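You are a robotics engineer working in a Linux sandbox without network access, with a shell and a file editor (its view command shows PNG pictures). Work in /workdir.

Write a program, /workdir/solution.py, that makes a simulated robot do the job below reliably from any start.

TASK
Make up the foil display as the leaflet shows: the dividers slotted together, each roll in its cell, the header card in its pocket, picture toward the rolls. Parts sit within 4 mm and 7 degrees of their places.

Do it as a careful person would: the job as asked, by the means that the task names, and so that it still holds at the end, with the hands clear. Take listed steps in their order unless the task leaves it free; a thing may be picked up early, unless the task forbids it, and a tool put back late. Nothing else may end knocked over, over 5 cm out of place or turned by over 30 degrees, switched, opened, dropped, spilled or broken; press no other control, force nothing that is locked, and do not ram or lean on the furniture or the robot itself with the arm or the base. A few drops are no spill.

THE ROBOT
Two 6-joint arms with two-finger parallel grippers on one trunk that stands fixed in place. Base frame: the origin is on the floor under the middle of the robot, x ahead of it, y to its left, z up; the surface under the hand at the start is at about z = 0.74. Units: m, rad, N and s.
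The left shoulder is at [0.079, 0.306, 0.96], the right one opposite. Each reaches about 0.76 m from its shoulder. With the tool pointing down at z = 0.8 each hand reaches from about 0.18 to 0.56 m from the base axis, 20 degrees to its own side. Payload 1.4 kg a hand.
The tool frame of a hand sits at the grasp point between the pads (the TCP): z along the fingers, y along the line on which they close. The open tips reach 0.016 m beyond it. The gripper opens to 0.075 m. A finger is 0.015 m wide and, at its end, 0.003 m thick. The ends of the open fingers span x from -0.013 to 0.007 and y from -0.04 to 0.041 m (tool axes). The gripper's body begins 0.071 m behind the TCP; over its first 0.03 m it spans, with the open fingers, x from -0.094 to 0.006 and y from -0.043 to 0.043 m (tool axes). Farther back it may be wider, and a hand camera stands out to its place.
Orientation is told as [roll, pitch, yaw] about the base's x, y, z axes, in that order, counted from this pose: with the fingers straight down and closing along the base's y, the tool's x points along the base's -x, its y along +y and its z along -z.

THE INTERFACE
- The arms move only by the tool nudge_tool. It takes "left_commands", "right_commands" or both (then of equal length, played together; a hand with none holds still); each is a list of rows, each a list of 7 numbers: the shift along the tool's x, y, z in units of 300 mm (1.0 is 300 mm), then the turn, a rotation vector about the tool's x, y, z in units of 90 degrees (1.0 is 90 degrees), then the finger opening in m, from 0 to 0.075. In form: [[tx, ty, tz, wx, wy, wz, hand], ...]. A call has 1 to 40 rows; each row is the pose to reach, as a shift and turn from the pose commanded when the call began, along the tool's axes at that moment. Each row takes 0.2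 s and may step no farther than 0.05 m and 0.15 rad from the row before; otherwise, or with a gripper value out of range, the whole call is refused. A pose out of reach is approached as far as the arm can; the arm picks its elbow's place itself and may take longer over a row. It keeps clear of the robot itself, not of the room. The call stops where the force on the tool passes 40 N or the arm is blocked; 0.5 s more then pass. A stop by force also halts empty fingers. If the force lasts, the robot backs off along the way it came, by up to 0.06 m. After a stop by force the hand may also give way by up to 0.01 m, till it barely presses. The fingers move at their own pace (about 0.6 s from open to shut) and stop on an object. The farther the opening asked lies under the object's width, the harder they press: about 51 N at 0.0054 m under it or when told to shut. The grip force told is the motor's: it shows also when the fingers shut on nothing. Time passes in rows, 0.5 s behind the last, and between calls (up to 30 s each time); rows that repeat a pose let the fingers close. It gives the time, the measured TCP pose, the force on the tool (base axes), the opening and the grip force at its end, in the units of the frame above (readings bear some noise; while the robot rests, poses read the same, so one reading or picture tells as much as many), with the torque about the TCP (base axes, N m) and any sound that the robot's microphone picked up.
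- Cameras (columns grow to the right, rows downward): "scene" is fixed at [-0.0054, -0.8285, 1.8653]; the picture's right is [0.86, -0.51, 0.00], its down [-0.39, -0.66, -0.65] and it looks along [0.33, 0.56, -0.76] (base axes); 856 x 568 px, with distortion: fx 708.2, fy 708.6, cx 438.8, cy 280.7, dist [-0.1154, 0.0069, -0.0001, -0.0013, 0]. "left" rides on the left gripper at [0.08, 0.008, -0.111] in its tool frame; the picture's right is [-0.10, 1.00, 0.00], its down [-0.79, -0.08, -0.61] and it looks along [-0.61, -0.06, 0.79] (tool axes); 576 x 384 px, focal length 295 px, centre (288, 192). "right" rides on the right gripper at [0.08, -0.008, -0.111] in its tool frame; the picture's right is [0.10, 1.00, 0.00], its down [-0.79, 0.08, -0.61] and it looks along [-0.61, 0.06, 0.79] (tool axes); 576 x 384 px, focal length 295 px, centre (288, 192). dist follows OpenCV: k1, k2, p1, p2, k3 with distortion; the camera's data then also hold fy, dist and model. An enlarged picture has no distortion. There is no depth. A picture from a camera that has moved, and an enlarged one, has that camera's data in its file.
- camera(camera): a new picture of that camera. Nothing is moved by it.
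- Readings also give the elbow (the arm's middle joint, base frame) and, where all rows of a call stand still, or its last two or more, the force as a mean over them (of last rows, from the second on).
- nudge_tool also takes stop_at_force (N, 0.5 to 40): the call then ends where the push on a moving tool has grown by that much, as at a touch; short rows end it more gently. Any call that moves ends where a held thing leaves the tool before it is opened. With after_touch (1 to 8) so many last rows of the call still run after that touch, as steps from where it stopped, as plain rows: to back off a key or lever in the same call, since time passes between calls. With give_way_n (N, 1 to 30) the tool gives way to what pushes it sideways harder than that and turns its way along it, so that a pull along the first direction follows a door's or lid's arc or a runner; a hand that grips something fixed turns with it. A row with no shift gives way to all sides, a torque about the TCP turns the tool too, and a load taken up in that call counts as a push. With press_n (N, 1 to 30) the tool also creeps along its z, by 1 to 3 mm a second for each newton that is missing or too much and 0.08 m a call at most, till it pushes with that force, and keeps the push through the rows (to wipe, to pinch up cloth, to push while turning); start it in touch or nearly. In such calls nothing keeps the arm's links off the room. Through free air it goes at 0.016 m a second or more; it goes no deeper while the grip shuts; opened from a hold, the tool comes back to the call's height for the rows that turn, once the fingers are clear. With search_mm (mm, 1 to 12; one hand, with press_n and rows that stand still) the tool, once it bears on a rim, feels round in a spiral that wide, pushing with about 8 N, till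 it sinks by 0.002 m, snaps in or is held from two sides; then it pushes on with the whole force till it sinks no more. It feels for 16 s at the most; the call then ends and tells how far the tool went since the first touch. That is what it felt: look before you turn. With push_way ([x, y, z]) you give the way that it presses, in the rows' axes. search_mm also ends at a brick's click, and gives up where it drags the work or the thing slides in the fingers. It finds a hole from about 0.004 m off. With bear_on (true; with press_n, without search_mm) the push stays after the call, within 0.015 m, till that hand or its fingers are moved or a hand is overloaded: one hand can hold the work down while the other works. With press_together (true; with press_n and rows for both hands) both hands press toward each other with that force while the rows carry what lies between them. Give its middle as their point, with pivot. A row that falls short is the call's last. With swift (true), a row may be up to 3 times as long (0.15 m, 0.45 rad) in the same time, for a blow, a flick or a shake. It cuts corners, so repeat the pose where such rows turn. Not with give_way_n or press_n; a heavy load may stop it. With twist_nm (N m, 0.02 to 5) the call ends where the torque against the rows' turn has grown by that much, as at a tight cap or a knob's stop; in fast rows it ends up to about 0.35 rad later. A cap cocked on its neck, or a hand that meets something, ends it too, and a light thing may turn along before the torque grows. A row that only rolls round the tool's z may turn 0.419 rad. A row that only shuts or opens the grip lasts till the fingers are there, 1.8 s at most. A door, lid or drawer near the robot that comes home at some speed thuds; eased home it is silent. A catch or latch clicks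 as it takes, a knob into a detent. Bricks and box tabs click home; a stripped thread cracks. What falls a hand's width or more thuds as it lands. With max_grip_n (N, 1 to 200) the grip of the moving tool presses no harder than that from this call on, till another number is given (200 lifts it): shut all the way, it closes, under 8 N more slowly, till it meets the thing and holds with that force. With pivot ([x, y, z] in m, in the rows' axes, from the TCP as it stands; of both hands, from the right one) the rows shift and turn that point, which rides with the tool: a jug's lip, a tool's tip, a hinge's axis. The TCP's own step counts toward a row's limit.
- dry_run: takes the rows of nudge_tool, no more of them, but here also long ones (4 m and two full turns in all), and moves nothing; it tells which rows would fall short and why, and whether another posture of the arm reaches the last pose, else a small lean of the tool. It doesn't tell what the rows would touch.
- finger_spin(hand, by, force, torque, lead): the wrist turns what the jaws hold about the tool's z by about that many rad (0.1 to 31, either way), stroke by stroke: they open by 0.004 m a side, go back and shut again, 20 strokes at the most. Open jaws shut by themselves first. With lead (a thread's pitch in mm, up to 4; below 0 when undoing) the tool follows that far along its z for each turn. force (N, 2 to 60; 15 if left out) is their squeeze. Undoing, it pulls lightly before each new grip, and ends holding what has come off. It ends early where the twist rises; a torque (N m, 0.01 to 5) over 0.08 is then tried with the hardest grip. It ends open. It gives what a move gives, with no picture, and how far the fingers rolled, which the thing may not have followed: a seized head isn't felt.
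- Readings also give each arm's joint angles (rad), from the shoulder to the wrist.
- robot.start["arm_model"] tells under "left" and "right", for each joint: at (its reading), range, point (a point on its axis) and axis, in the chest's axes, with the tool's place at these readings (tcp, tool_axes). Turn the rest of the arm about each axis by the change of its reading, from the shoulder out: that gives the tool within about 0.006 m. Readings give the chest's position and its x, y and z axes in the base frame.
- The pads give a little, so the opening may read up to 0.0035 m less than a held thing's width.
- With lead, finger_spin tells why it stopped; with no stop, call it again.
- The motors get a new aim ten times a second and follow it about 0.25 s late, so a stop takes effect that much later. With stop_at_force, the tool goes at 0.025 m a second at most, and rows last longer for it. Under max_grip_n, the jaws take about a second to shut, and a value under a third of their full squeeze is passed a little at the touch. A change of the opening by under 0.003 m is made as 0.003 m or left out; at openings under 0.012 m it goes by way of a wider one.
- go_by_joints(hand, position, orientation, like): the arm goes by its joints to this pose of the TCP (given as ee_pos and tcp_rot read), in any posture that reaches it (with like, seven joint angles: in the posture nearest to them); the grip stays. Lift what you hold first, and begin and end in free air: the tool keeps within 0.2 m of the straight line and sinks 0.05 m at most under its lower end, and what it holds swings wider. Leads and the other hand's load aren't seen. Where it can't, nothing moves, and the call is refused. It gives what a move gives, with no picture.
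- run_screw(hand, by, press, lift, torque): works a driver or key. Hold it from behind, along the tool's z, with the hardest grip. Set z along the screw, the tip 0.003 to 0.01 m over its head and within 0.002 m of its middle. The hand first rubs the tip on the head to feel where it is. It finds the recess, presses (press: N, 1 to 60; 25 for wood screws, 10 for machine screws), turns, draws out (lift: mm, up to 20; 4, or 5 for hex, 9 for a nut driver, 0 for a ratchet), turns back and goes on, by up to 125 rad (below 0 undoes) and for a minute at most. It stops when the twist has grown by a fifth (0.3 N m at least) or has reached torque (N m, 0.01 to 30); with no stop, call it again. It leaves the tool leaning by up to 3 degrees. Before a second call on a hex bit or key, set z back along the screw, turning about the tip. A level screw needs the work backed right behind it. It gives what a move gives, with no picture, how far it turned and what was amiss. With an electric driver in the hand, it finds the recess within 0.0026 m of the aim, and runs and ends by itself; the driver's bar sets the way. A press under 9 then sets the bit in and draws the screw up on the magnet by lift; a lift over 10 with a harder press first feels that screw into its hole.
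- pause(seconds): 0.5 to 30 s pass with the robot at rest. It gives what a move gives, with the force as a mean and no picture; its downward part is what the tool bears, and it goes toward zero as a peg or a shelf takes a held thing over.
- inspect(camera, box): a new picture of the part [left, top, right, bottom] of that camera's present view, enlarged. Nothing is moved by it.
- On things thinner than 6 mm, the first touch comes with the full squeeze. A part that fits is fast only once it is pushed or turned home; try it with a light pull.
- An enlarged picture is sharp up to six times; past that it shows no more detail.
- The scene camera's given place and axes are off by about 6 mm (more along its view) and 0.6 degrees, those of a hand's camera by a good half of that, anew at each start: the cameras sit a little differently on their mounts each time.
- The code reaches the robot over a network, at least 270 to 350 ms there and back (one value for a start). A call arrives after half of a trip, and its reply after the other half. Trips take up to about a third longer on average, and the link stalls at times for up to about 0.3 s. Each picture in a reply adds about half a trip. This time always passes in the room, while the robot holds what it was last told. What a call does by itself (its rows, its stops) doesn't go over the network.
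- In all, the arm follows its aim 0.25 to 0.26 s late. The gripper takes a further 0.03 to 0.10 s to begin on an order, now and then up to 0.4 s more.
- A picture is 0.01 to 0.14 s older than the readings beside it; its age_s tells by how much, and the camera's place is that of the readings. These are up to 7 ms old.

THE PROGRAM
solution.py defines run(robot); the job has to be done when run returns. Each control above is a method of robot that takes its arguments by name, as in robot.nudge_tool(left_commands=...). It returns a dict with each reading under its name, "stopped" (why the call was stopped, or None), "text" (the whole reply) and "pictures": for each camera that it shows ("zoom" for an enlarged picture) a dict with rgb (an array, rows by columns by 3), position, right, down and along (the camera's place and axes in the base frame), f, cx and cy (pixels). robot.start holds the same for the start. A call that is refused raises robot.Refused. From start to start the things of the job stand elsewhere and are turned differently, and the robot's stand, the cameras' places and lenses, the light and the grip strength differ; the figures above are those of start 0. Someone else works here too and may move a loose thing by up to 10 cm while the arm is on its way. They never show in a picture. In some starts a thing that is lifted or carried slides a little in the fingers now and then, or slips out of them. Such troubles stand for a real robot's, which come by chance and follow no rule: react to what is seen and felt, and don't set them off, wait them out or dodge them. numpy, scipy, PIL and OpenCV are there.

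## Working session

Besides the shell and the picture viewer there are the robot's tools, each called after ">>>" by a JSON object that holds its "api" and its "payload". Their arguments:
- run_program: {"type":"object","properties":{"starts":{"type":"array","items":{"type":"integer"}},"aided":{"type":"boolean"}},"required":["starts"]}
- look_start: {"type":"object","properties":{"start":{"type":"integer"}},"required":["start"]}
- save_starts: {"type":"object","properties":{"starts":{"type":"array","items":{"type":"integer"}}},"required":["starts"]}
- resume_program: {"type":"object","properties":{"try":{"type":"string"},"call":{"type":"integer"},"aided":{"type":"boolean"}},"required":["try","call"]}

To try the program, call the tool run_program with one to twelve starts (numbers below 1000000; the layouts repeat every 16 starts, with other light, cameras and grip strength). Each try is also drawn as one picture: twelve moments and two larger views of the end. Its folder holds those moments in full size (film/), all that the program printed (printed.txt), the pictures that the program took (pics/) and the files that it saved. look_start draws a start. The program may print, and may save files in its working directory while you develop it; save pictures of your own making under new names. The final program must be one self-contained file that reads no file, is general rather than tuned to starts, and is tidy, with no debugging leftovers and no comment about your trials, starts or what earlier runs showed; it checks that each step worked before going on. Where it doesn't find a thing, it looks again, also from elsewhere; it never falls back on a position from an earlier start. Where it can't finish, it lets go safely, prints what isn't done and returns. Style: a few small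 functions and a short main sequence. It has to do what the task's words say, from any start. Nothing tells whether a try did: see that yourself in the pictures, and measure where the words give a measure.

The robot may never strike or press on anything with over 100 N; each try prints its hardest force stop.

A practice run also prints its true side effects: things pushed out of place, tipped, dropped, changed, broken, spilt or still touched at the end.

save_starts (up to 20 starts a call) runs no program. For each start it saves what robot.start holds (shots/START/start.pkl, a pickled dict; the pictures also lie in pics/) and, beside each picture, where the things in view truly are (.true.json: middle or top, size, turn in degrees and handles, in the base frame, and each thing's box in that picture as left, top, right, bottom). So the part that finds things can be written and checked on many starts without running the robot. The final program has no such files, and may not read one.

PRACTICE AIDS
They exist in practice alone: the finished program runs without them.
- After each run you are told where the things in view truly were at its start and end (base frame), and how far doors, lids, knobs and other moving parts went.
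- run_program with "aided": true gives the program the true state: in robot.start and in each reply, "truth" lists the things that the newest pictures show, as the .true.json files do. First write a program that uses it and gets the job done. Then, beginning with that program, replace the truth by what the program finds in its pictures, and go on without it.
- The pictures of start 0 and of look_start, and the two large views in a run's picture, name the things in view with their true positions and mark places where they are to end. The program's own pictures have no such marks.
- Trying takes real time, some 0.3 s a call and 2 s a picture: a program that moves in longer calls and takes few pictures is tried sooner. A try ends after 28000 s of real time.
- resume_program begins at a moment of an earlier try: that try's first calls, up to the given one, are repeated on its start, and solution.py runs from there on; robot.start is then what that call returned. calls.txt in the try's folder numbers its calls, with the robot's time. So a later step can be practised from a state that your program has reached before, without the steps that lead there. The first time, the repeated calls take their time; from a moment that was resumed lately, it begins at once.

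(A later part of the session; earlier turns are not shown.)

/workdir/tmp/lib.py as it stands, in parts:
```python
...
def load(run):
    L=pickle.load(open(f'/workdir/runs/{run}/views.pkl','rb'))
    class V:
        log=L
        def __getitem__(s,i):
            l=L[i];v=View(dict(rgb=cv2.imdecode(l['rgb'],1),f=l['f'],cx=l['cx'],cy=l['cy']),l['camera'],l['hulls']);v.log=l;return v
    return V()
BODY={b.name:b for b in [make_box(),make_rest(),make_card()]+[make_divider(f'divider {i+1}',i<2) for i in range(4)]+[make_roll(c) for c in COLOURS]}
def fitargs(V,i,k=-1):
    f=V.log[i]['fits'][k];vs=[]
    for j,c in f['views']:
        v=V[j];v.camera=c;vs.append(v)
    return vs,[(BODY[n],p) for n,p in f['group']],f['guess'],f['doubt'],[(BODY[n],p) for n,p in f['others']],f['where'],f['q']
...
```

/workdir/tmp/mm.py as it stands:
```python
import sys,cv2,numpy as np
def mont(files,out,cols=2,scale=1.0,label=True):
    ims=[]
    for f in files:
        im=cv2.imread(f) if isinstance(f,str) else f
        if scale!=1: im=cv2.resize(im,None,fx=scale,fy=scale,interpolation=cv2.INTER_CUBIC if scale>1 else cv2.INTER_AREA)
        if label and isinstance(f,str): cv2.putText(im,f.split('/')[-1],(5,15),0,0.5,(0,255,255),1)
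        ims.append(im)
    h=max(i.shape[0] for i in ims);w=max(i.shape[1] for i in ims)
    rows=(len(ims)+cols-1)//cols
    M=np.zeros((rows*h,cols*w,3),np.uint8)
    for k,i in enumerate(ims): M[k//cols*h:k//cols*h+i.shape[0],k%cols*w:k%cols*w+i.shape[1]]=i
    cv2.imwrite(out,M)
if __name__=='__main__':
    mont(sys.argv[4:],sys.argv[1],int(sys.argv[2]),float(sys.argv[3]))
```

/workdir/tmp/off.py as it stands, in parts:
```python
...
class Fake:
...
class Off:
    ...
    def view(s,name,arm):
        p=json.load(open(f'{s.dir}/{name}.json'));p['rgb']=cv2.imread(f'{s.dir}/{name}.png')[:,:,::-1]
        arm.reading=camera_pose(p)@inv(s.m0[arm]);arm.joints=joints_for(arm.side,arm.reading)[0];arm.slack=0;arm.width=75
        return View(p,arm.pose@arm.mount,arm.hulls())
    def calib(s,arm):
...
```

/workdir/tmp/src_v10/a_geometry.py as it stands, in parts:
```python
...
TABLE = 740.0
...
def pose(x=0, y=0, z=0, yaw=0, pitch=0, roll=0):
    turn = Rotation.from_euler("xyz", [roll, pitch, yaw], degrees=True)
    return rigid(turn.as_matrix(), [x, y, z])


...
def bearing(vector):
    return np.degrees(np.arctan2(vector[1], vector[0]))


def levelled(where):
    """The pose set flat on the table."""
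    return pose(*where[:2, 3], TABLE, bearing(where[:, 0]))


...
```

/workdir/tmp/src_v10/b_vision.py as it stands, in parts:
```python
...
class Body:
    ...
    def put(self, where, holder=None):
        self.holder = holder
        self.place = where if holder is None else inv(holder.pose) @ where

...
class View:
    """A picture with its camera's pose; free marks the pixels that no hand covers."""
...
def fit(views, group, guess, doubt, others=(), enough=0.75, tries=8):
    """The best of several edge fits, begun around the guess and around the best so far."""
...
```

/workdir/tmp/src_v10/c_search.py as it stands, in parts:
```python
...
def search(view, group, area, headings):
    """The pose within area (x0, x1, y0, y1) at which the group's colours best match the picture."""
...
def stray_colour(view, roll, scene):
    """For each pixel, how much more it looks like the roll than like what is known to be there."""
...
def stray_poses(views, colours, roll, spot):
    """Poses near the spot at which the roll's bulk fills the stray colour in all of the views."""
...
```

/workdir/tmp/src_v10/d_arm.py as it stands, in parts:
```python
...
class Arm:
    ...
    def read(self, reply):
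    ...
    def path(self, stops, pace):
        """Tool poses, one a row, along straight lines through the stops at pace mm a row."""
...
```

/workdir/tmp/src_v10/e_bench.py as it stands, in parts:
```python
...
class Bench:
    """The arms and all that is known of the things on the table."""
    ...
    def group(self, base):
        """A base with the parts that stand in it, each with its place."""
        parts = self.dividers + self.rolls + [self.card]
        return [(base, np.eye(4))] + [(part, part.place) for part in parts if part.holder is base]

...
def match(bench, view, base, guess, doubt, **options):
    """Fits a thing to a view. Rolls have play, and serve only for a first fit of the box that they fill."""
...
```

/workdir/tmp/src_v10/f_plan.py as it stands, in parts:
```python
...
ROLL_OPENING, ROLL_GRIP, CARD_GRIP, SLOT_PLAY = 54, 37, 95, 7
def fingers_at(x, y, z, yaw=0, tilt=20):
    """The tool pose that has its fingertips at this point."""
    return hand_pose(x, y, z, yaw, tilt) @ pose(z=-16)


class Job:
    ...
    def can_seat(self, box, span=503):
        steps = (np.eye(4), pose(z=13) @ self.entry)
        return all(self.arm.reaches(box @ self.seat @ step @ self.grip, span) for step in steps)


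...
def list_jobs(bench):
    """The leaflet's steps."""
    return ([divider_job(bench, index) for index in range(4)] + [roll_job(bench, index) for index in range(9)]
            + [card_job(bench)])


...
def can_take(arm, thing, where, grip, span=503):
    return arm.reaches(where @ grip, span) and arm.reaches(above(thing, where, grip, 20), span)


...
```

View /workdir/tmp/m.png

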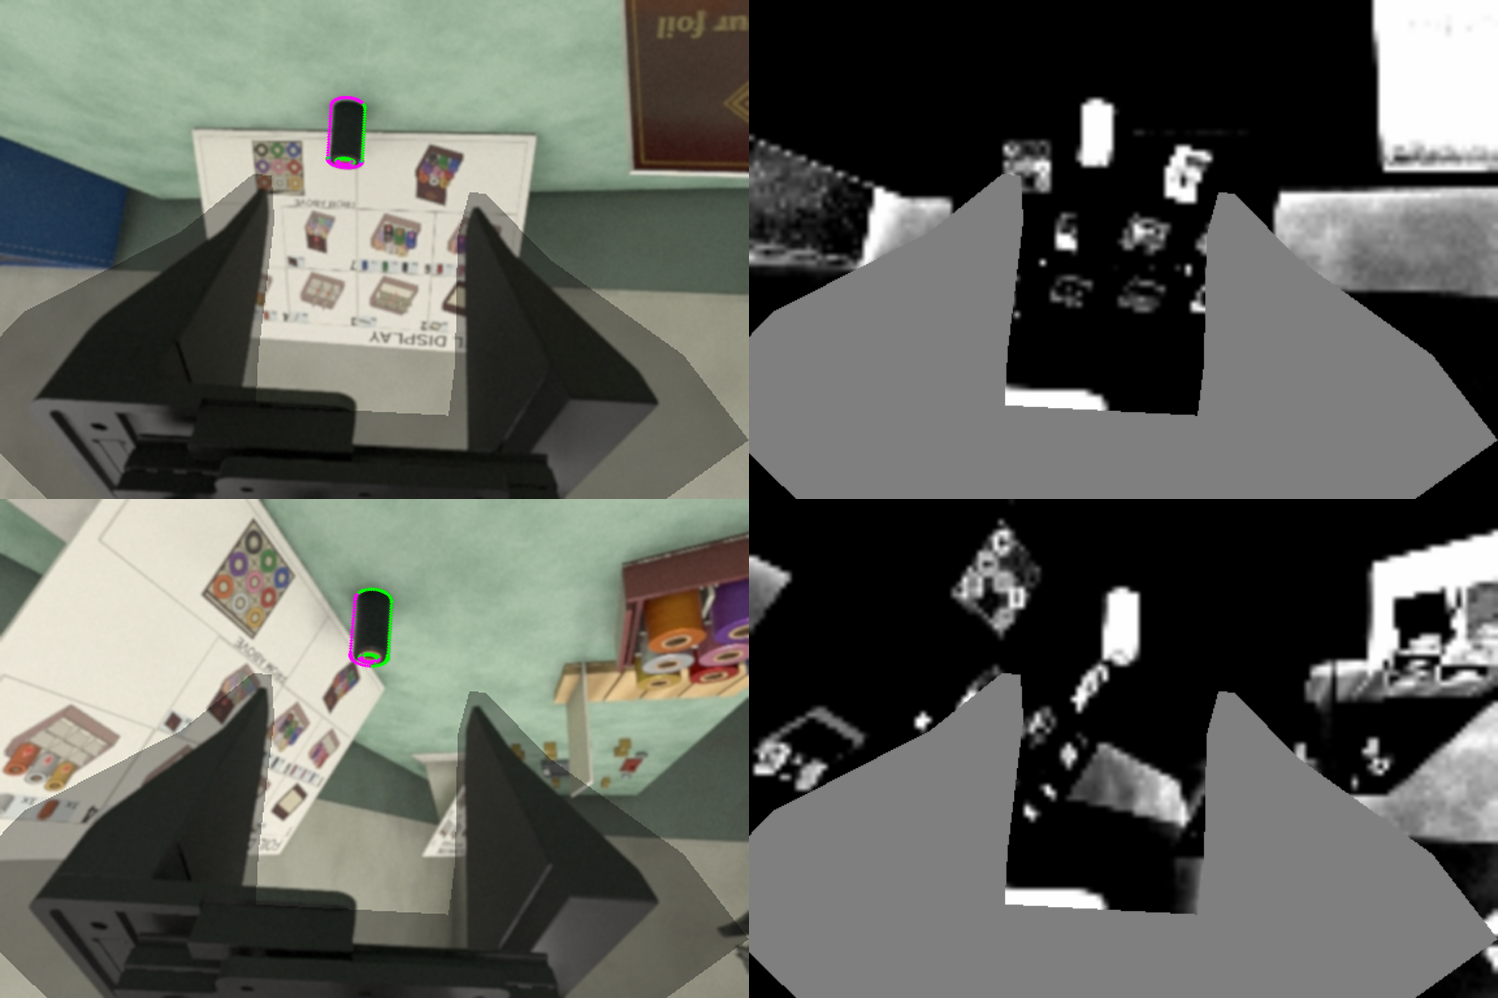

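```bash
cd /workdir; grep -h "\] seek [a-z]* roll" runs/*/log.txt | wc -l; grep "\] seek [a-z]* roll" runs/*/log.txt | cut -c1-200 | tail -70; ls runs/*/views.pkl | wc -l; du -sh runs; df -h /workdir | tail -1
```

```text
66
runs/030_start8/log.txt:[35] seek blue roll [ 365.6 -160.4  765. ] 0.87 [ 359.  -174.6  758.6] [5.1 8.6 0.1] [('blue foil', array([ 362., -181.,  758.]), -31.0, 90)]
runs/031_start8/log.txt:[35] seek blue roll [260.6 -50.9 765. ] 0.46 [248.9 -59.1 759. ] [ 6.5  7.5 -1.2] [('blue foil', array([254., -66., 758.]), -49.0, 89)]
runs/031_start8/log.txt:[86] seek blue roll [242.7 -71.6 765. ] 0.29 [254.6 -56.7 762.2] [ 4.   8.2 -4.1] [('blue foil', array([254., -66., 758.]), -49.0, 89)]
runs/031_start8/log.txt:[135] seek blue roll [243.  -73.2 765. ] 0.27 [255.  -54.8 761.5] [-4.7 -8.   3.7] [('blue foil', array([254., -66., 758.]), -49.0, 89)]
runs/031_start8/log.txt:[184] seek blue roll [243.4 -73.6 765. ] 0.29 [253.1 -55.3 760. ] [ 4.9  8.1 -3.4] [('blue foil', array([254., -66., 758.]), -49.0, 89)]
runs/031_start8/log.txt:[233] seek blue roll [242.1 -75.1 765. ] 0.28 [254.4 -56.9 762.4] [ 4.   8.1 -4.3] [('blue foil', array([254., -66., 758.]), -49.0, 89)]
runs/031_start8/log.txt:[282] seek blue roll [241.5 -75.7 765. ] 0.28 [253.1 -56.1 761.4] [ 4.9  8.  -3.5] [('blue foil', array([254., -66., 758.]), -49.0, 89)]
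runs/031_start8/log.txt:[331] seek blue roll [241.8 -71.5 765. ] 0.28 [254.3 -57.2 763. ] [ 4.1  8.1 -4.2] [('blue foil', array([254., -66., 758.]), -49.0, 89)]
runs/031_start8/log.txt:[380] seek blue roll [243.2 -70.6 765. ] 0.27 [255.7 -60.3 765.9] [-4.1 -8.2  4. ] [('blue foil', array([254., -66., 758.]), -49.0, 89)]
runs/037_start21/log.txt:[507] seek blue roll [333.8  -6.9 765. ] 0.38 [326.1   4.5 774.7] [-2.1 -4.3  8.8] [('blue foil', array([333.,  10., 758.]), -139.0, 90)]
runs/037_start21/log.txt:[560] seek blue roll [325.6 -14.3 765. ] 0.38 [324.    4.2 777.3] [ 1.7  4.7 -8.6] [('blue foil', array([333.,  10., 758.]), -139.0, 90)]
runs/037_start21/log.txt:[610] seek blue roll [326.4 -14.6 765. ] 0.37 [324.4   3.4 777.2] [ 1.9  4.5 -8.7] [('blue foil', array([333.,  10., 758.]), -139.0, 90)]
runs/037_start21/log.txt:[660] seek blue roll [326.5 -15.2 765. ] 0.38 [324.6   3.4 777.1] [-2.  -4.5  8.7] [('blue foil', array([333.,  10., 758.]), -139.0, 90)]
runs/037_start21/log.txt:[710] seek blue roll [326.3 -12.5 765. ] 0.37 [327.7   0.  775.5] [-3.3 -2.7  9.1] [('blue foil', array([333.,  10., 758.]), -139.0, 90)]
runs/037_start21/log.txt:[760] seek blue roll [325.5 -14.9 765. ] 0.38 [327.5  -0.6 775.9] [ 3.3  2.6 -9.1] [('blue foil', array([333.,  10., 758.]), -139.0, 90)]
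runs/037_start21/log.txt:[810] seek blue roll [330.2 -16.3 765. ] 0.40 [324.4   3.9 776.5] [ 1.9  4.7 -8.7] [('blue foil', array([333.,  10., 758.]), -139.0, 90)]
runs/037_start24/log.txt:[503] seek black roll [ 361.1 -138.1  765. ] 0.78 [ 356.1 -136.4  759.1] [ 9.9 -1.4  0. ] [('black foi', array([ 360., -143.,  758.]), -99.0, 90)]
runs/037_start25/log.txt:[443] seek purple roll [561.3 -82.3 765. ] 0.39 [555.1 -77.4 769.1] [-5.5 -3.1  7.8] [('purple fo', array([561., -77., 758.]), 18.0, 90)]
runs/037_start25/log.txt:[493] seek purple roll [546.  -80.4 765. ] 0.41 [554.9 -76.9 768.7] [-5.8 -3.   7.6] [('purple fo', array([561., -77., 758.]), 18.0, 90)]
runs/037_start25/log.txt:[543] seek purple roll [547.4 -80.4 765. ] 0.40 [555.6 -77.  767.9] [-5.9 -2.9  7.6] [('purple fo', array([561., -77., 758.]), 18.0, 90)]
runs/037_start25/log.txt:[593] seek purple roll [546.2 -75.5 765. ] 0.42 [554.7 -76.5 768.2] [-5.6 -2.8  7.8] [('purple fo', array([561., -77., 758.]), 18.0, 90)]
runs/037_start25/log.txt:[643] seek purple roll [548.  -79.7 765. ] 0.39 [560.5 -74.8 762.2] [ 3.   7.2 -6.3] [('purple fo', array([561., -77., 758.]), 18.0, 90)]
runs/037_start25/log.txt:[693] seek purple roll [545.6 -76.  765. ] 0.40 [555.7 -77.5 768.3] [-5.8 -2.7  7.7] [('purple fo', array([561., -77., 758.]), 18.0, 90)]
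runs/037_start25/log.txt:[743] seek purple roll [544.1 -78.3 765. ] 0.44 [555.1 -76.8 768. ] [-5.7 -2.7  7.8] [('purple fo', array([561., -77., 758.]), 18.0, 90)]
runs/038_start21/log.txt:[505] seek blue roll [ 391.8 -217.3  765. ] 0.80 [ 382.9 -234.1  756. ] [ 5.7  8.2 -0.2] [('blue foil', array([ 388., -226.,  758.]), -34.0, 90)]
runs/038_start21/log.txt:[589] seek green roll [ 502.3 -200.6  765. ] 0.67 [ 495.3 -186.7  757.1] [ 4.  -9.2  0.2] [('green foi', array([ 499., -177.,  758.]), -154.0, 90)]
runs/038_start21/log.txt:[639] seek green roll [ 365.6 -106.1  765. ] 0.81 [378.  -96.6 772.3] [ -0.   0. -10.] [('green foi', array([380., -92., 772.]), 170.0, 0)]
runs/038_start28/log.txt:[572] seek pink roll [ 748.5 -114.4  765. ] 0.29 [ 725.5 -118.3  791.5] [ 4.2  5.9 -6.8] [('pink foil', array([-450., -626.,   18.]), -57.0, 90)]
runs/038_start28/log.txt:[577] seek pink roll [749.8 104.4 765. ] 0.33 [714.9  89.6 785.9] [-5.1  0.2 -8.6] [('pink foil', array([-450., -626.,   18.]), -57.0, 90)]
runs/038_start28/log.txt:[631] seek pink roll [711.7  90.4 765. ] 0.40 [711.3  91.3 788.3] [-6.2  1.5 -7.7] [('pink foil', array([-450., -626.,   18.]), -57.0, 90)]
runs/038_start28/log.txt:[638] seek pink roll [ 748.2 -112.9  765. ] 0.35 [ 729.6 -114.6  788.2] [ 4.5  5.7 -6.9] [('pink foil', array([-450., -626.,   18.]), -57.0, 90)]
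runs/038_start28/log.txt:[657] seek pink roll [379.  103.6 765. ] 0.42 [415.  108.8 773.1] [9.4 0.6 3.4] [('pink foil', array([-450., -626.,   18.]), -57.0, 90)]
runs/038_start28/log.txt:[691] seek pink roll [709.9  89.9 765. ] 0.44 [716.7  95.  784.7] [-6.2  1.7 -7.6] [('pink foil', array([-450., -626.,   18.]), -57.0, 90)]
runs/038_start28/log.txt:[698] seek pink roll [ 749.  -112.4  765. ] 0.30 [ 729.7 -114.5  787.4] [ 5.2  5.4 -6.6] [('pink foil', array([-450., -626.,   18.]), -57.0, 90)]
runs/038_start28/log.txt:[717] seek pink roll [378.5 104.8 765. ] 0.33 [425.2 107.5 779.5] [ 7.5 -2.3  6.2] [('pink foil', array([-450., -626.,   18.]), -57.0, 90)]
runs/038_start28/log.txt:[751] seek pink roll [710.3  92.1 765. ] 0.34 [719.8  92.  783.1] [-4.9  1.5 -8.6] [('pink foil', array([-450., -626.,   18.]), -57.0, 90)]
runs/038_start28/log.txt:[758] seek pink roll [ 749.4 -110.   765. ] 0.34 [ 722.5 -112.9  790.9] [ 2.9  7.3 -6.3] [('pink foil', array([-450., -626.,   18.]), -57.0, 90)]
runs/038_start30/log.txt:[358] seek orange roll [737.2 -80.5 765. ] 0.63 [714.5 -89.1 780.5] [  0.  -0. -10.] [('orange fo', array([ 705., -119.,  772.]), -86.0, 0)]
runs/038_start30/log.txt:[421] seek orange roll [739.9 -82.7 765. ] 0.86 [719.1 -81.8 773.1] [  0.1  -0.1 -10. ] [('orange fo', array([ 705., -119.,  772.]), -86.0, 0)]
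runs/039_start32/log.txt:[404] seek orange roll [ 647.9 -233.3  765. ] 0.94 [ 649.8 -236.5  760.8] [10.  -0.2 -0. ] [('orange fo', array([ 651., -232.,  758.]), -91.0, 90)]
runs/040_start33/log.txt:[352] seek orange roll [522.1 -92.5 765. ] 0.96 [532.7 -90.2 760.7] [ 9.4  3.4 -0.1] [('orange fo', array([535., -86., 758.]), 110.0, 90)]
runs/040_start33/log.txt:[455] seek red roll [ 376.6 -198.6  765. ] 0.95 [ 388.7 -194.3  759.4] [ 9.5  3.  -0.1] [('red foil ', array([ 393., -191.,  758.]), -72.0, 90)]
runs/040_start33/log.txt:[494] seek red roll [ 389.3 -197.6  765. ] 0.98 [ 391.3 -194.4  771.9] [  0.  -0. -10.] [('red foil ', array([ 395., -191.,  772.]), -123.0, 0)]
runs/040_start36/log.txt:[429] seek red roll [ 282.3 -226.4  765. ] 0.94 [ 287.5 -220.4  772.8] [  0.  -0. -10.] [('red foil ', array([ 293., -217.,  772.]), -63.0, 0)]
runs/040_start36/log.txt:[498] seek red roll [ 281.8 -225.8  765. ] 0.95 [ 287.  -220.5  772.8] [ -0.1  -0.  -10. ] [('red foil ', array([ 293., -217.,  772.]), -63.0, 0)]
runs/043_start33/log.txt:[440] seek purple roll [ 506.6 -105.   765. ] 0.81 [503.1 -87.9 760. ] [ 5.3 -8.5 -0.1] [('purple fo', array([506., -84., 758.]), -147.0, 90)]
runs/043_start38/log.txt:[370] seek red roll [ 311.9 -183.1  765. ] 1.00 [ 297.1 -192.3  773.7] [ -0.  -0. -10.] [('red foil ', array([ 302., -190.,  772.]), -59.0, 0)]
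runs/044_start30/log.txt:[450] seek purple roll [ 668.  -218.3  765. ] 0.95 [ 662.5 -223.7  760.7] [10.  -0.1 -0.1] [('purple fo', array([ 670., -213.,  758.]), 91.0, 90)]
runs/044_start39/log.txt:[572] seek black roll [535.8 -39.5 765. ] 0.58 [543.1 -55.4 761.8] [ 7.5  6.7 -0. ] [('black foi', array([545., -51., 758.]), -48.0, 90)]
runs/045_start49/log.txt:[494] seek blue roll [ 456.7 -298.9  765. ] 0.87 [ 459.9 -299.3  757.6] [ 0.5 10.   0.6] [('blue foil', array([ 464., -296.,  758.]), 175.0, 90)]
runs/045_start50/log.txt:[460] seek green roll [ 641. -336.  765.] 0.80 [ 647.7 -339.   759.5] [10.  -0.3  0. ] [('green foi', array([ 653., -333.,  758.]), -93.0, 90)]
runs/045_start54/log.txt:[338] seek red roll [ 314.3 -180.9  765. ] 1.00 [ 297.2 -192.8  774.8] [ -0.  -0. -10.] [('red foil ', array([ 302., -190.,  772.]), -59.0, 0)]
runs/045_start56/log.txt:[498] seek green roll [ 555.3 -290.6  765. ] 0.76 [ 556.4 -292.4  758.5] [ 9.9 -1.3  0. ] [('green foi', array([ 559., -287.,  758.]), -98.0, 90)]
runs/045_start56/log.txt:[538] seek green roll [ 547.6 -271.4  765. ] 0.80 [ 559.1 -269.5  759.3] [10.   0.6  0.1] [('green foi', array([ 563., -264.,  758.]), -87.0, 90)]
runs/045_start59/log.txt:[496] seek blue roll [ 462.9 -519.5  765. ] 0.15 [ 480.6 -631.5  817.6] [ 5.5 -1.6  8.2] [('blue foil', array([-82., 347.,  18.]), 7.0, 90)]
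runs/045_start59/log.txt:[561] seek blue roll [ 465.6 -519.   765. ] 0.12 [ 446.3 -441.   897. ] [ 9.3  3.4 -1. ] [('blue foil', array([-82., 347.,  18.]), 7.0, 90)]
runs/045_start59/log.txt:[613] seek blue roll [ 467.3 -518.4  765. ] 0.16 [ 479.7 -648.9  816.9] [-2.   7.6 -6.2] [('blue foil', array([-82., 347.,  18.]), 7.0, 90)]
runs/045_start59/log.txt:[665] seek blue roll [ 465.3 -519.7  765. ] 0.17 [ 479.  -646.4  818.9] [-2.   7.5 -6.3] [('blue foil', array([-82., 347.,  18.]), 7.0, 90)]
runs/045_start59/log.txt:[717] seek blue roll [ 467.2 -519.3  765. ] 0.16 [ 478.  -641.5  822.8] [-1.9  7.5 -6.4] [('blue foil', array([-82., 347.,  18.]), 7.0, 90)]
runs/045_start60/log.txt:[541] seek green roll [ 682.6 -277.2  765. ] 0.67 [ 683.9 -281.9  771.9] [ -0.1  -0.2 -10. ] [('green foi', array([ 688., -278.,  772.]), -126.0, 0)]
runs/045_start62/log.txt:[459] seek pink roll [ 662.3 -144.2  765. ] 0.85 [ 639.1 -150.1  774.6] [ -0.1  -0.2 -10. ] [('pink foil', array([ 645., -141.,  772.]), -74.0, 0)]
runs/047_start54/log.txt:[456] seek red roll [ 313.5 -179.5  765. ] 0.99 [ 297.4 -192.6  774. ] [ -0.  -0. -10.] [('red foil ', array([ 302., -190.,  772.]), -59.0, 0)]
runs/047_start59/log.txt:[429] seek red roll [ 423.9 -260.5  765. ] 0.66 [ 435.1 -259.2  757.6] [ 9.5  3.3 -0.2] [('red foil ', array([ 439., -256.,  758.]), -71.0, 90)]
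runs/051_start54/log.txt:[411] seek red roll [ 312.6 -181.3  765. ] 0.99 [ 297.4 -192.8  773.9] [ -0.   -0.1 -10. ] [('red foil ', array([ 302., -190.,  772.]), -59.0, 0)]
runs/051_start73/log.txt:[432] seek orange roll [ 583.4 -292.7  765. ] 0.74 [ 577.9 -278.3  760.8] [ 5.1 -8.6 -0.3] [('orange fo', array([ 582., -273.,  758.]), 31.0, 90)]
runs/051_start78/log.txt:[687] seek green roll [ 650.6 -288.5  765. ] 0.94 [ 661.8 -299.7  777.9] [ -0.1  -0.1 -10. ] [('green foi', array([ 672., -286.,  772.]), -96.0, 0)]
128
13G	runs
/dev/vda        252G   15G   67G  18% /
```

```bash
cd /workdir; cat > tmp/seekev.py <<'E'
exec(open('/workdir/tmp/lib.py').read())
import re
out=[]
for lg in sorted(glob.glob('/workdir/runs/0[3-9]*/log.txt')):
    run=lg.split('/')[-2]
    if run<'037': continue
    lines=open(lg).read().split('\n');V=None;n=0
    for i,l in enumerate(lines):
        m=re.match(r'\[\d+\] seek (\w+ roll) \[([^\]]*)\].*array\(\[([^\]]*)\]\), (\S+), (\d+)',l)
        if not m: continue
        n+=1
        if n>5 or (n>2 and run.startswith('037')): continue
        ids=eval(re.search(r'roll (\[[^\]]*\])',lines[i-1]).group(1))
        V=V or load(run)
        vs,g,guess,doubt,o,w,q=fitargs(V,ids[0])
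        out.append((run,m.group(1),np.array(m.group(2).split(),float),np.array(m.group(3).split(','),float),float(m.group(4)),int(m.group(5)),[(v.log,v.camera) for v in vs],[(b.name,p) for b,p in o]))
pickle.dump(out,open('/workdir/tmp/seekcases.pkl','wb'));print(len(out))
E
python3 tmp/seekev.py
cat > tmp/seekev2.py <<'E'
exec(open('/workdir/tmp/lib.py').read())
C=pickle.load(open('/workdir/tmp/seekcases.pkl','rb'))
for run,name,spot,tc,yaw,tilt,vl,o in C:
    roll=BODY[name];o=[(BODY[n],p) for n,p in o if n!=name]
    views=[View(dict(rgb=cv2.imdecode(l['rgb'],1),f=l['f'],cx=l['cx'],cy=l['cy']),c,l['hulls']) for l,c in vl]
    cols=[stray_colour(v,roll,o) for v in views];G=[(roll,pose(*-roll.middle))]
    w,sh=max((fit(views,G,g@pose(*roll.middle),(5,5,5,8,8,8),o,tries=4) for g in stray_poses(views,cols,roll,spot)),key=lambda r:r[1])
    each=[fit([v],G,w,(5,5,5,2,2,2),o,tries=2)[1] for v in views]
    print(run,name[:6],'err %.0f'%norm(w[:3,3]-tc),'tilt %.0f/%d'%(np.degrees(np.arccos(abs(w[2,2]))),tilt),'z %.0f'%w[2,3],'joint %.2f'%sh,np.round(each,2),flush=True)
E
time python3 tmp/seekev2.py
```

```text
42
037_start21 blue r err 5 tilt 88/90 z 761 joint 0.80 [0.68 0.93]
037_start21 blue r err 6 tilt 87/90 z 762 joint 0.77 [0.66 0.81]
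037_start24 black  err 8 tilt 88/90 z 760 joint 0.82 [0.67 0.93]
037_start25 purple err 5 tilt 90/90 z 763 joint 0.77 [0.74 0.94]
037_start25 purple err 5 tilt 89/90 z 762 joint 0.80 [0.71 0.94]
038_start21 blue r err 10 tilt 89/90 z 756 joint 0.82 [0.97 0.96]
038_start21 green  err 10 tilt 89/90 z 757 joint 0.66 [0.82 0.69]
038_start21 green  err 5 tilt 0/0 z 772 joint 0.80 [1.   0.95]
038_start28 pink r err 1498 tilt 47/90 z 788 joint 0.35 [0.26 0.38]
038_start28 pink r err 1568 tilt 35/90 z 786 joint 0.37 [0.29 0.59]
038_start28 pink r err 1567 tilt 38/90 z 788 joint 0.34 [0.27 0.51]
038_start28 pink r err 1499 tilt 45/90 z 788 joint 0.35 [0.23 0.42]
038_start28 pink r err 1364 tilt 66/90 z 775 joint 0.39 [0.32 0.5 ]
038_start30 orange err 33 tilt 0/0 z 780 joint 0.63 [0.9 0.7]
038_start30 orange err 40 tilt 1/0 z 773 joint 0.86 [0.88 0.85]
039_start32 orange err 5 tilt 90/90 z 761 joint 0.94 [0.97 0.9 ]
040_start33 orange err 6 tilt 89/90 z 761 joint 0.96 [0.95 0.94]
040_start33 red ro err 6 tilt 89/90 z 759 joint 0.95 [0.91 0.81]
040_start33 red ro err 5 tilt 0/0 z 772 joint 0.98 [0.96 0.99]
040_start36 red ro err 7 tilt 0/0 z 773 joint 0.93 [0.99 0.92]
040_start36 red ro err 7 tilt 0/0 z 773 joint 0.96 [0.97 0.92]
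043_start33 purple err 5 tilt 89/90 z 760 joint 0.82 [0.88 0.83]
043_start38 red ro err 6 tilt 0/0 z 774 joint 1.00 [0.99 0.99]
044_start30 purple err 13 tilt 90/90 z 761 joint 0.96 [1.   0.92]
044_start39 black  err 7 tilt 90/90 z 762 joint 0.63 [0.59 0.65]
045_start49 blue r err 5 tilt 86/90 z 758 joint 0.87 [0.84 0.86]
045_start50 green  err 8 tilt 90/90 z 759 joint 0.79 [0.78 0.77]
045_start54 red ro err 6 tilt 0/0 z 775 joint 0.99 [1.   0.97]
045_start56 green  err 6 tilt 90/90 z 758 joint 0.76 [0.78 0.72]
045_start56 green  err 7 tilt 89/90 z 758 joint 0.78 [0.81 0.81]
045_start59 blue r err 1390 tilt 84/90 z 815 joint 0.05 [0.01 0.1 ]
045_start59 blue r err 1308 tilt 66/90 z 902 joint 0.12 [0.13 0.04]
045_start59 blue r err 1383 tilt 55/90 z 806 joint 0.23 [0.29 0.12]
045_start59 blue r err 1383 tilt 34/90 z 817 joint 0.16 [0.12 0.22]
045_start59 blue r err 1384 tilt 46/90 z 809 joint 0.07 [0.08 0.06]
045_start60 green  err 6 tilt 1/0 z 772 joint 0.71 [0.98 0.91]
045_start62 pink r err 11 tilt 1/0 z 775 joint 0.86 [0.86 0.86]
047_start54 red ro err 6 tilt 0/0 z 774 joint 0.99 [1.   0.96]
047_start59 red ro err 5 tilt 89/90 z 758 joint 0.65 [0.84 0.99]
051_start54 red ro err 6 tilt 0/0 z 774 joint 0.99 [1.   0.97]
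051_start73 orange err 7 tilt 88/90 z 761 joint 0.77 [1.   0.87]
051_start78 green  err 18 tilt 1/0 z 778 joint 0.95 [0.89 0.97]
real	1m22.488s
user	1m17.812s
sys	0m1.437s
```

```bash
cd /workdir; cat > tmp/o114.py <<'E'
exec(open('/workdir/tmp/off.py').read())
o=Off('065_start114',114);b=o.b;o.calib(b.right);b.box.put(None)
roll=b.rolls[8];G=[(roll,pose(*-roll.middle))]
names=[os.path.basename(f)[:-4] for f in o.files]
for i,n in enumerate(names):
    if int(n.split('_')[0])>735 and n.endswith('right') and names[i+1:] and names[i+1].endswith('right'):
        views=[o.view(m,b.right) for m in names[i:i+2]]
        if views[0].camera[2,3]>1000 or views[0].camera[1,3]<0: continue
        spot=np.array([697,-60,765.]);cols=[stray_colour(v,roll,[]) for v in views]
        w,sh=max((fit(views,G,g@pose(*roll.middle),(5,5,5,8,8,8),[],tries=4) for g in stray_poses(views,cols,roll,spot)),key=lambda r:r[1])
        print(n,w[:3,3],w[:3,2],'%.2f'%sh,np.round([fit([v],G,w,(5,5,5,2,2,2),[],tries=2)[1] for v in views],2),np.round([fit([v],G,w,(10,10,10,2,2,2),[],tries=4)[1] for v in views],2))
E
python3 tmp/o114.py
```

```text
calib 7 2.2466547183043986 [488.56 -19.39 740.  ] [ 0.    0.12  1.15 -3.23 -0.81 -0.78]
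740_right [692.09 -61.95 772.55] [-0.01 -0.02 -1.  ] 0.58 [0.57 0.6 ] [0.57 0.59]
868_right [693.3  -60.9  771.47] [0.03 0.02 1.  ] 0.49 [0.55 0.65] [0.69 0.67]
985_right [692.78 -60.54 771.9 ] [-0.02 -0.02 -1.  ] 0.56 [0.55 0.61] [0.68 0.68]
1096_right [694.11 -60.62 771.05] [-0.02 -0.03 -1.  ] 0.49 [0.58 0.59] [0.7  0.63]
1219_right [693.9  -60.81 771.08] [-0.02 -0.04 -1.  ] 0.46 [0.56 0.59] [0.55 0.62]
```

```bash
cd /workdir; cat > tmp/reachroll.py <<'E'
exec(open('/workdir/tmp/off.py').read())
# roll start positions and the box places at which rolls were seated
P=[]
for f in glob.glob('/workdir/shots/*/pics/000_scene.true.json'):
    T=json.load(open(f));T=T['things'] if isinstance(T,dict) else T
    P+=[t['centre'][:2] for t in T if 'roll' in t['name']]
P=np.array(P)*1e3;print(len(P),P.min(0),P.max(0),norm(P-[60,-300],axis=1).max())
B=[]
for f in sorted(glob.glob('/workdir/runs/05*/states.pkl'))[-40:]:
    S=pickle.load(open(f,'rb'))
    for k in sorted(S):
        if S[k]['jobs'][5][1]:
            B.append(S[k]['things']['box'][1]);break
print(len(B));print(np.array([[*w[:2,3],bearing(w[:,0])] for w in B]).round())
b=Bench(Fake(114));J=list_jobs(b)
for w in B[:16]:
    print(w[:2,3].round(),[max([t for t in range(20,61,5) if not setattr(j,'grip',fingers_at(0,0,ROLL_GRIP,tilt=t)) and j.can_seat(levelled(w),495)],default=0) for j in J[4:13]])
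r=b.rolls[0]
for t in range(20,61,5):
    g=fingers_at(0,0,ROLL_GRIP,tilt=t)
    print(t,[d for d in range(200,800,5) if can_take(b.right,r,pose(60+d,-300,TABLE),g,497)][::-1][0])
E
python3 tmp/reachroll.py; cat dev/x31.py | head -60
```

```text
153 [ 285. -389.] [705.  19.] 669.9149199711856
10
[[401.  42.  -9.]
 [393.  44.  -7.]
 [377. 117.  -4.]
 [399.  40. -10.]
 [394.  41.  -6.]
 [369. 124.   0.]
 [372. 121.  -0.]
 [372. 121.  -0.]
 [379. 112.  -4.]
 [401.  41.  -9.]]
[401.  42.] [60, 60, 60, 60, 60, 60, 60, 60, 60]
[393.  44.] [60, 60, 60, 60, 60, 60, 60, 60, 60]
[377. 117.] [60, 60, 60, 60, 60, 60, 50, 40, 35]
[399.  40.] [60, 60, 60, 60, 60, 60, 60, 60, 60]
[394.  41.] [60, 60, 60, 60, 60, 60, 60, 60, 60]
[369. 124.] [60, 60, 60, 60, 60, 60, 40, 40, 40]
[372. 121.] [60, 60, 60, 60, 60, 60, 45, 45, 45]
[372. 121.] [60, 60, 60, 60, 60, 60, 45, 45, 45]
[379. 112.] [60, 60, 60, 60, 60, 60, 60, 50, 40]
[401.  41.] [60, 60, 60, 60, 60, 60, 60, 60, 60]
20 540
25 565
30 590
35 610
40 635
45 655
50 675
55 690
60 710

_rng = np.random.default_rng()
_dropped = set()
_insert, _put_in = insert, put_in
def _drop(job, where):
    _dropped.add(job.part); job.arm.grip(14); job.arm.grip(14); job.arm.move(pose(z=45) @ job.arm.aim); job.arm.grip(0)
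    say('DROP', job.part.name, where, 'w %.1f' % job.arm.width); raise Trouble('let go on purpose')
def insert(bench, job, watcher):
    if job.part not in _dropped:
        job.arm.move(pose(*_rng.normal(0, 1.5, 2), _rng.uniform(-25, 0)) @ job.arm.aim); _drop(job, 'box')
    _insert(bench, job, watcher)
def put_in(bench, job):
    if job.part not in _dropped and _rng.random() < .1: _drop(job, 'rest')
    _put_in(bench, job)
def run(robot):
    bench = Bench(robot); jobs = list_jobs(bench)
    calibrate(bench); hunt(bench, bench.left, bench.rest)
    bench.homes = {base: levelled(base.pose) for base in (bench.rest, bench.box)}
    bench.left.park(); survey(bench); bench.right.park()
    try:
        for job in jobs[:4]:
            say('JOB', job.part.name); complete(bench, jobs, job)
    except Trouble as t: print(t)
    bench.left.park()/workdir/src/d_arm.py:32: RuntimeWarning: invalid value encountered in arccos
  bend = np.arccos(min(1, (span ** 2 - UPPER_ARM ** 2 - FOREARM ** 2) / (2 * UPPER_ARM * FOREARM)))
```

```bash
cd /workdir; python3 - <<'E'
import glob,re,collections
C=collections.Counter();n=0
for f in sorted(glob.glob('runs/0[3-6]*/log.txt')):
    run=f.split('/')[1]
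    if run<'037' or run>='062': continue
    job=None;jobs=0
    for l in open(f):
        m=re.search(r'JOB (.*)',l)
        if m: job=m.group(1);jobs+=1;C['job',job.split()[0] if 'roll' not in job else 'roll']+=1
        if 'TROUBLE' in l and job:
            t=l.split('TROUBLE')[1].strip();k=job.split()[0] if 'roll' not in job else 'roll'
            C[k,re.sub(r'\w+ roll|divider \d','X',t)]+=1
            if k!='roll' and('slipped' in t or 'not in the hand' in t): print(run,job,t)
for k,v in sorted(C.items()): print(v,k)
E
for d in runs/05[6-9]* runs/06[015]*; do [ -f $d/log.txt ] || { echo "== $d: $(tr '\n' ' ' < $d/printed.txt | cut -c1-230)"; }; done
```

```text
7 ('divider', 'the X does not go in')
3 ('divider', 'the box and the rest cannot be brought within reach')
12 ('divider', 'the box is not where it was')
5 ('divider', 'the fingers missed the box')
6 ('divider', 'the left hand is held up')
2 ('divider', 'the right camera cannot get to see the place')
10 ('divider', 'the right hand is held up')
6 ('header', 'the fingers do not get round the header card')
18 ('header', 'the header card does not go in')
1 ('header', 'the left hand is held up')
17 ('header', 'the right hand has no free way')
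235 ('job', 'divider')
49 ('job', 'header')
488 ('job', 'roll')
20 ('roll', 'something slipped from the right hand')
1 ('roll', 'the X does not go in')
28 ('roll', 'the X is not to be seen')
20 ('roll', 'the X is not where it was')
1 ('roll', 'the X lies out of reach')
4 ('roll', 'the box is not where it was')
10 ('roll', 'the fingers do not get round the X')
1 ('roll', 'the fingers missed the X')
6 ('roll', 'the left camera cannot get to see the place')
6 ('roll', 'the right hand is held up')
== runs/056_start100: The display is made up. 
== runs/056_start101: The display is made up. 
== runs/056_start102: Trying again: the red roll is not to be seen. The display is made up. 
== runs/056_start103: Trying again: something slipped from the right hand. Trying again: the pink roll is not where it was. Trying again: the pink roll is not where it was. Trying again: something slipped from the right hand. Trying again: the black ro
== runs/056_start104: The display is made up. 
== runs/056_start105: Trying again: the black roll is not where it was. The display is made up. 
== runs/056_start106: Trying again: something slipped from the left hand. Trying again: the divider 1 is not to be seen. Trying again: the divider 1 is not to be seen. Trying again: the divider 1 is not to be seen. Trying again: the divider 1 is not to
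== runs/056_start107: The display is made up. 
== runs/056_start108: Trying again: the fingers missed the pink roll. The display is made up. 
== runs/056_start109: Trying again: the black roll is not where it was. The display is made up. 
== runs/056_start110: Trying again: the box is not where it was. Trying again: something slipped from the right hand. Trying again: something slipped from the left hand. Trying again: the pink roll is not in the hand. Trying again: the blue roll does n
== runs/056_start111: The display is made up. 
== runs/057_start106: clock: 182.9 left_ee_pos: [0.3866, 0.1426, 0.8041] left_tcp_rot: [0.031, -0.393, -1.269] left_ft_force: [-0.1, -0.1, -0.6] left_mean force: [0.34, -0.13, -1.73] left_ft_torque: [0.03, -0.03, 0.0] left_opening: 0.002 left_grasp_for
== runs/058_start106: clock: 187.9 left_ee_pos: [0.4422, -0.0157, 0.8525] left_tcp_rot: [0.014, -0.471, -1.133] left_ft_force: [-0.3, 0.2, 1.9] left_mean force: [-0.01, 0.22, 0.6] left_ft_torque: [0.05, 0.02, -0.05] left_opening: 0.002 left_grasp_force
== runs/060_start112: The display is made up. 
== runs/065_start113: Trying again: something slipped from the right hand. The display is made up. 
== runs/065_start114: Trying again: something slipped from the right hand. Trying again: the fingers missed the black roll. Trying again: the black roll is not to be seen. Trying again: the black roll is not to be seen. Trying again: the black roll is 
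== runs/065_start115: The display is made up. 
== runs/065_start116: The display is made up. 
== runs/065_start117: Trying again: the box is not where it was. The display is made up. 
== runs/065_start118: Trying again: the red roll is not to be seen. The display is made up. 
```

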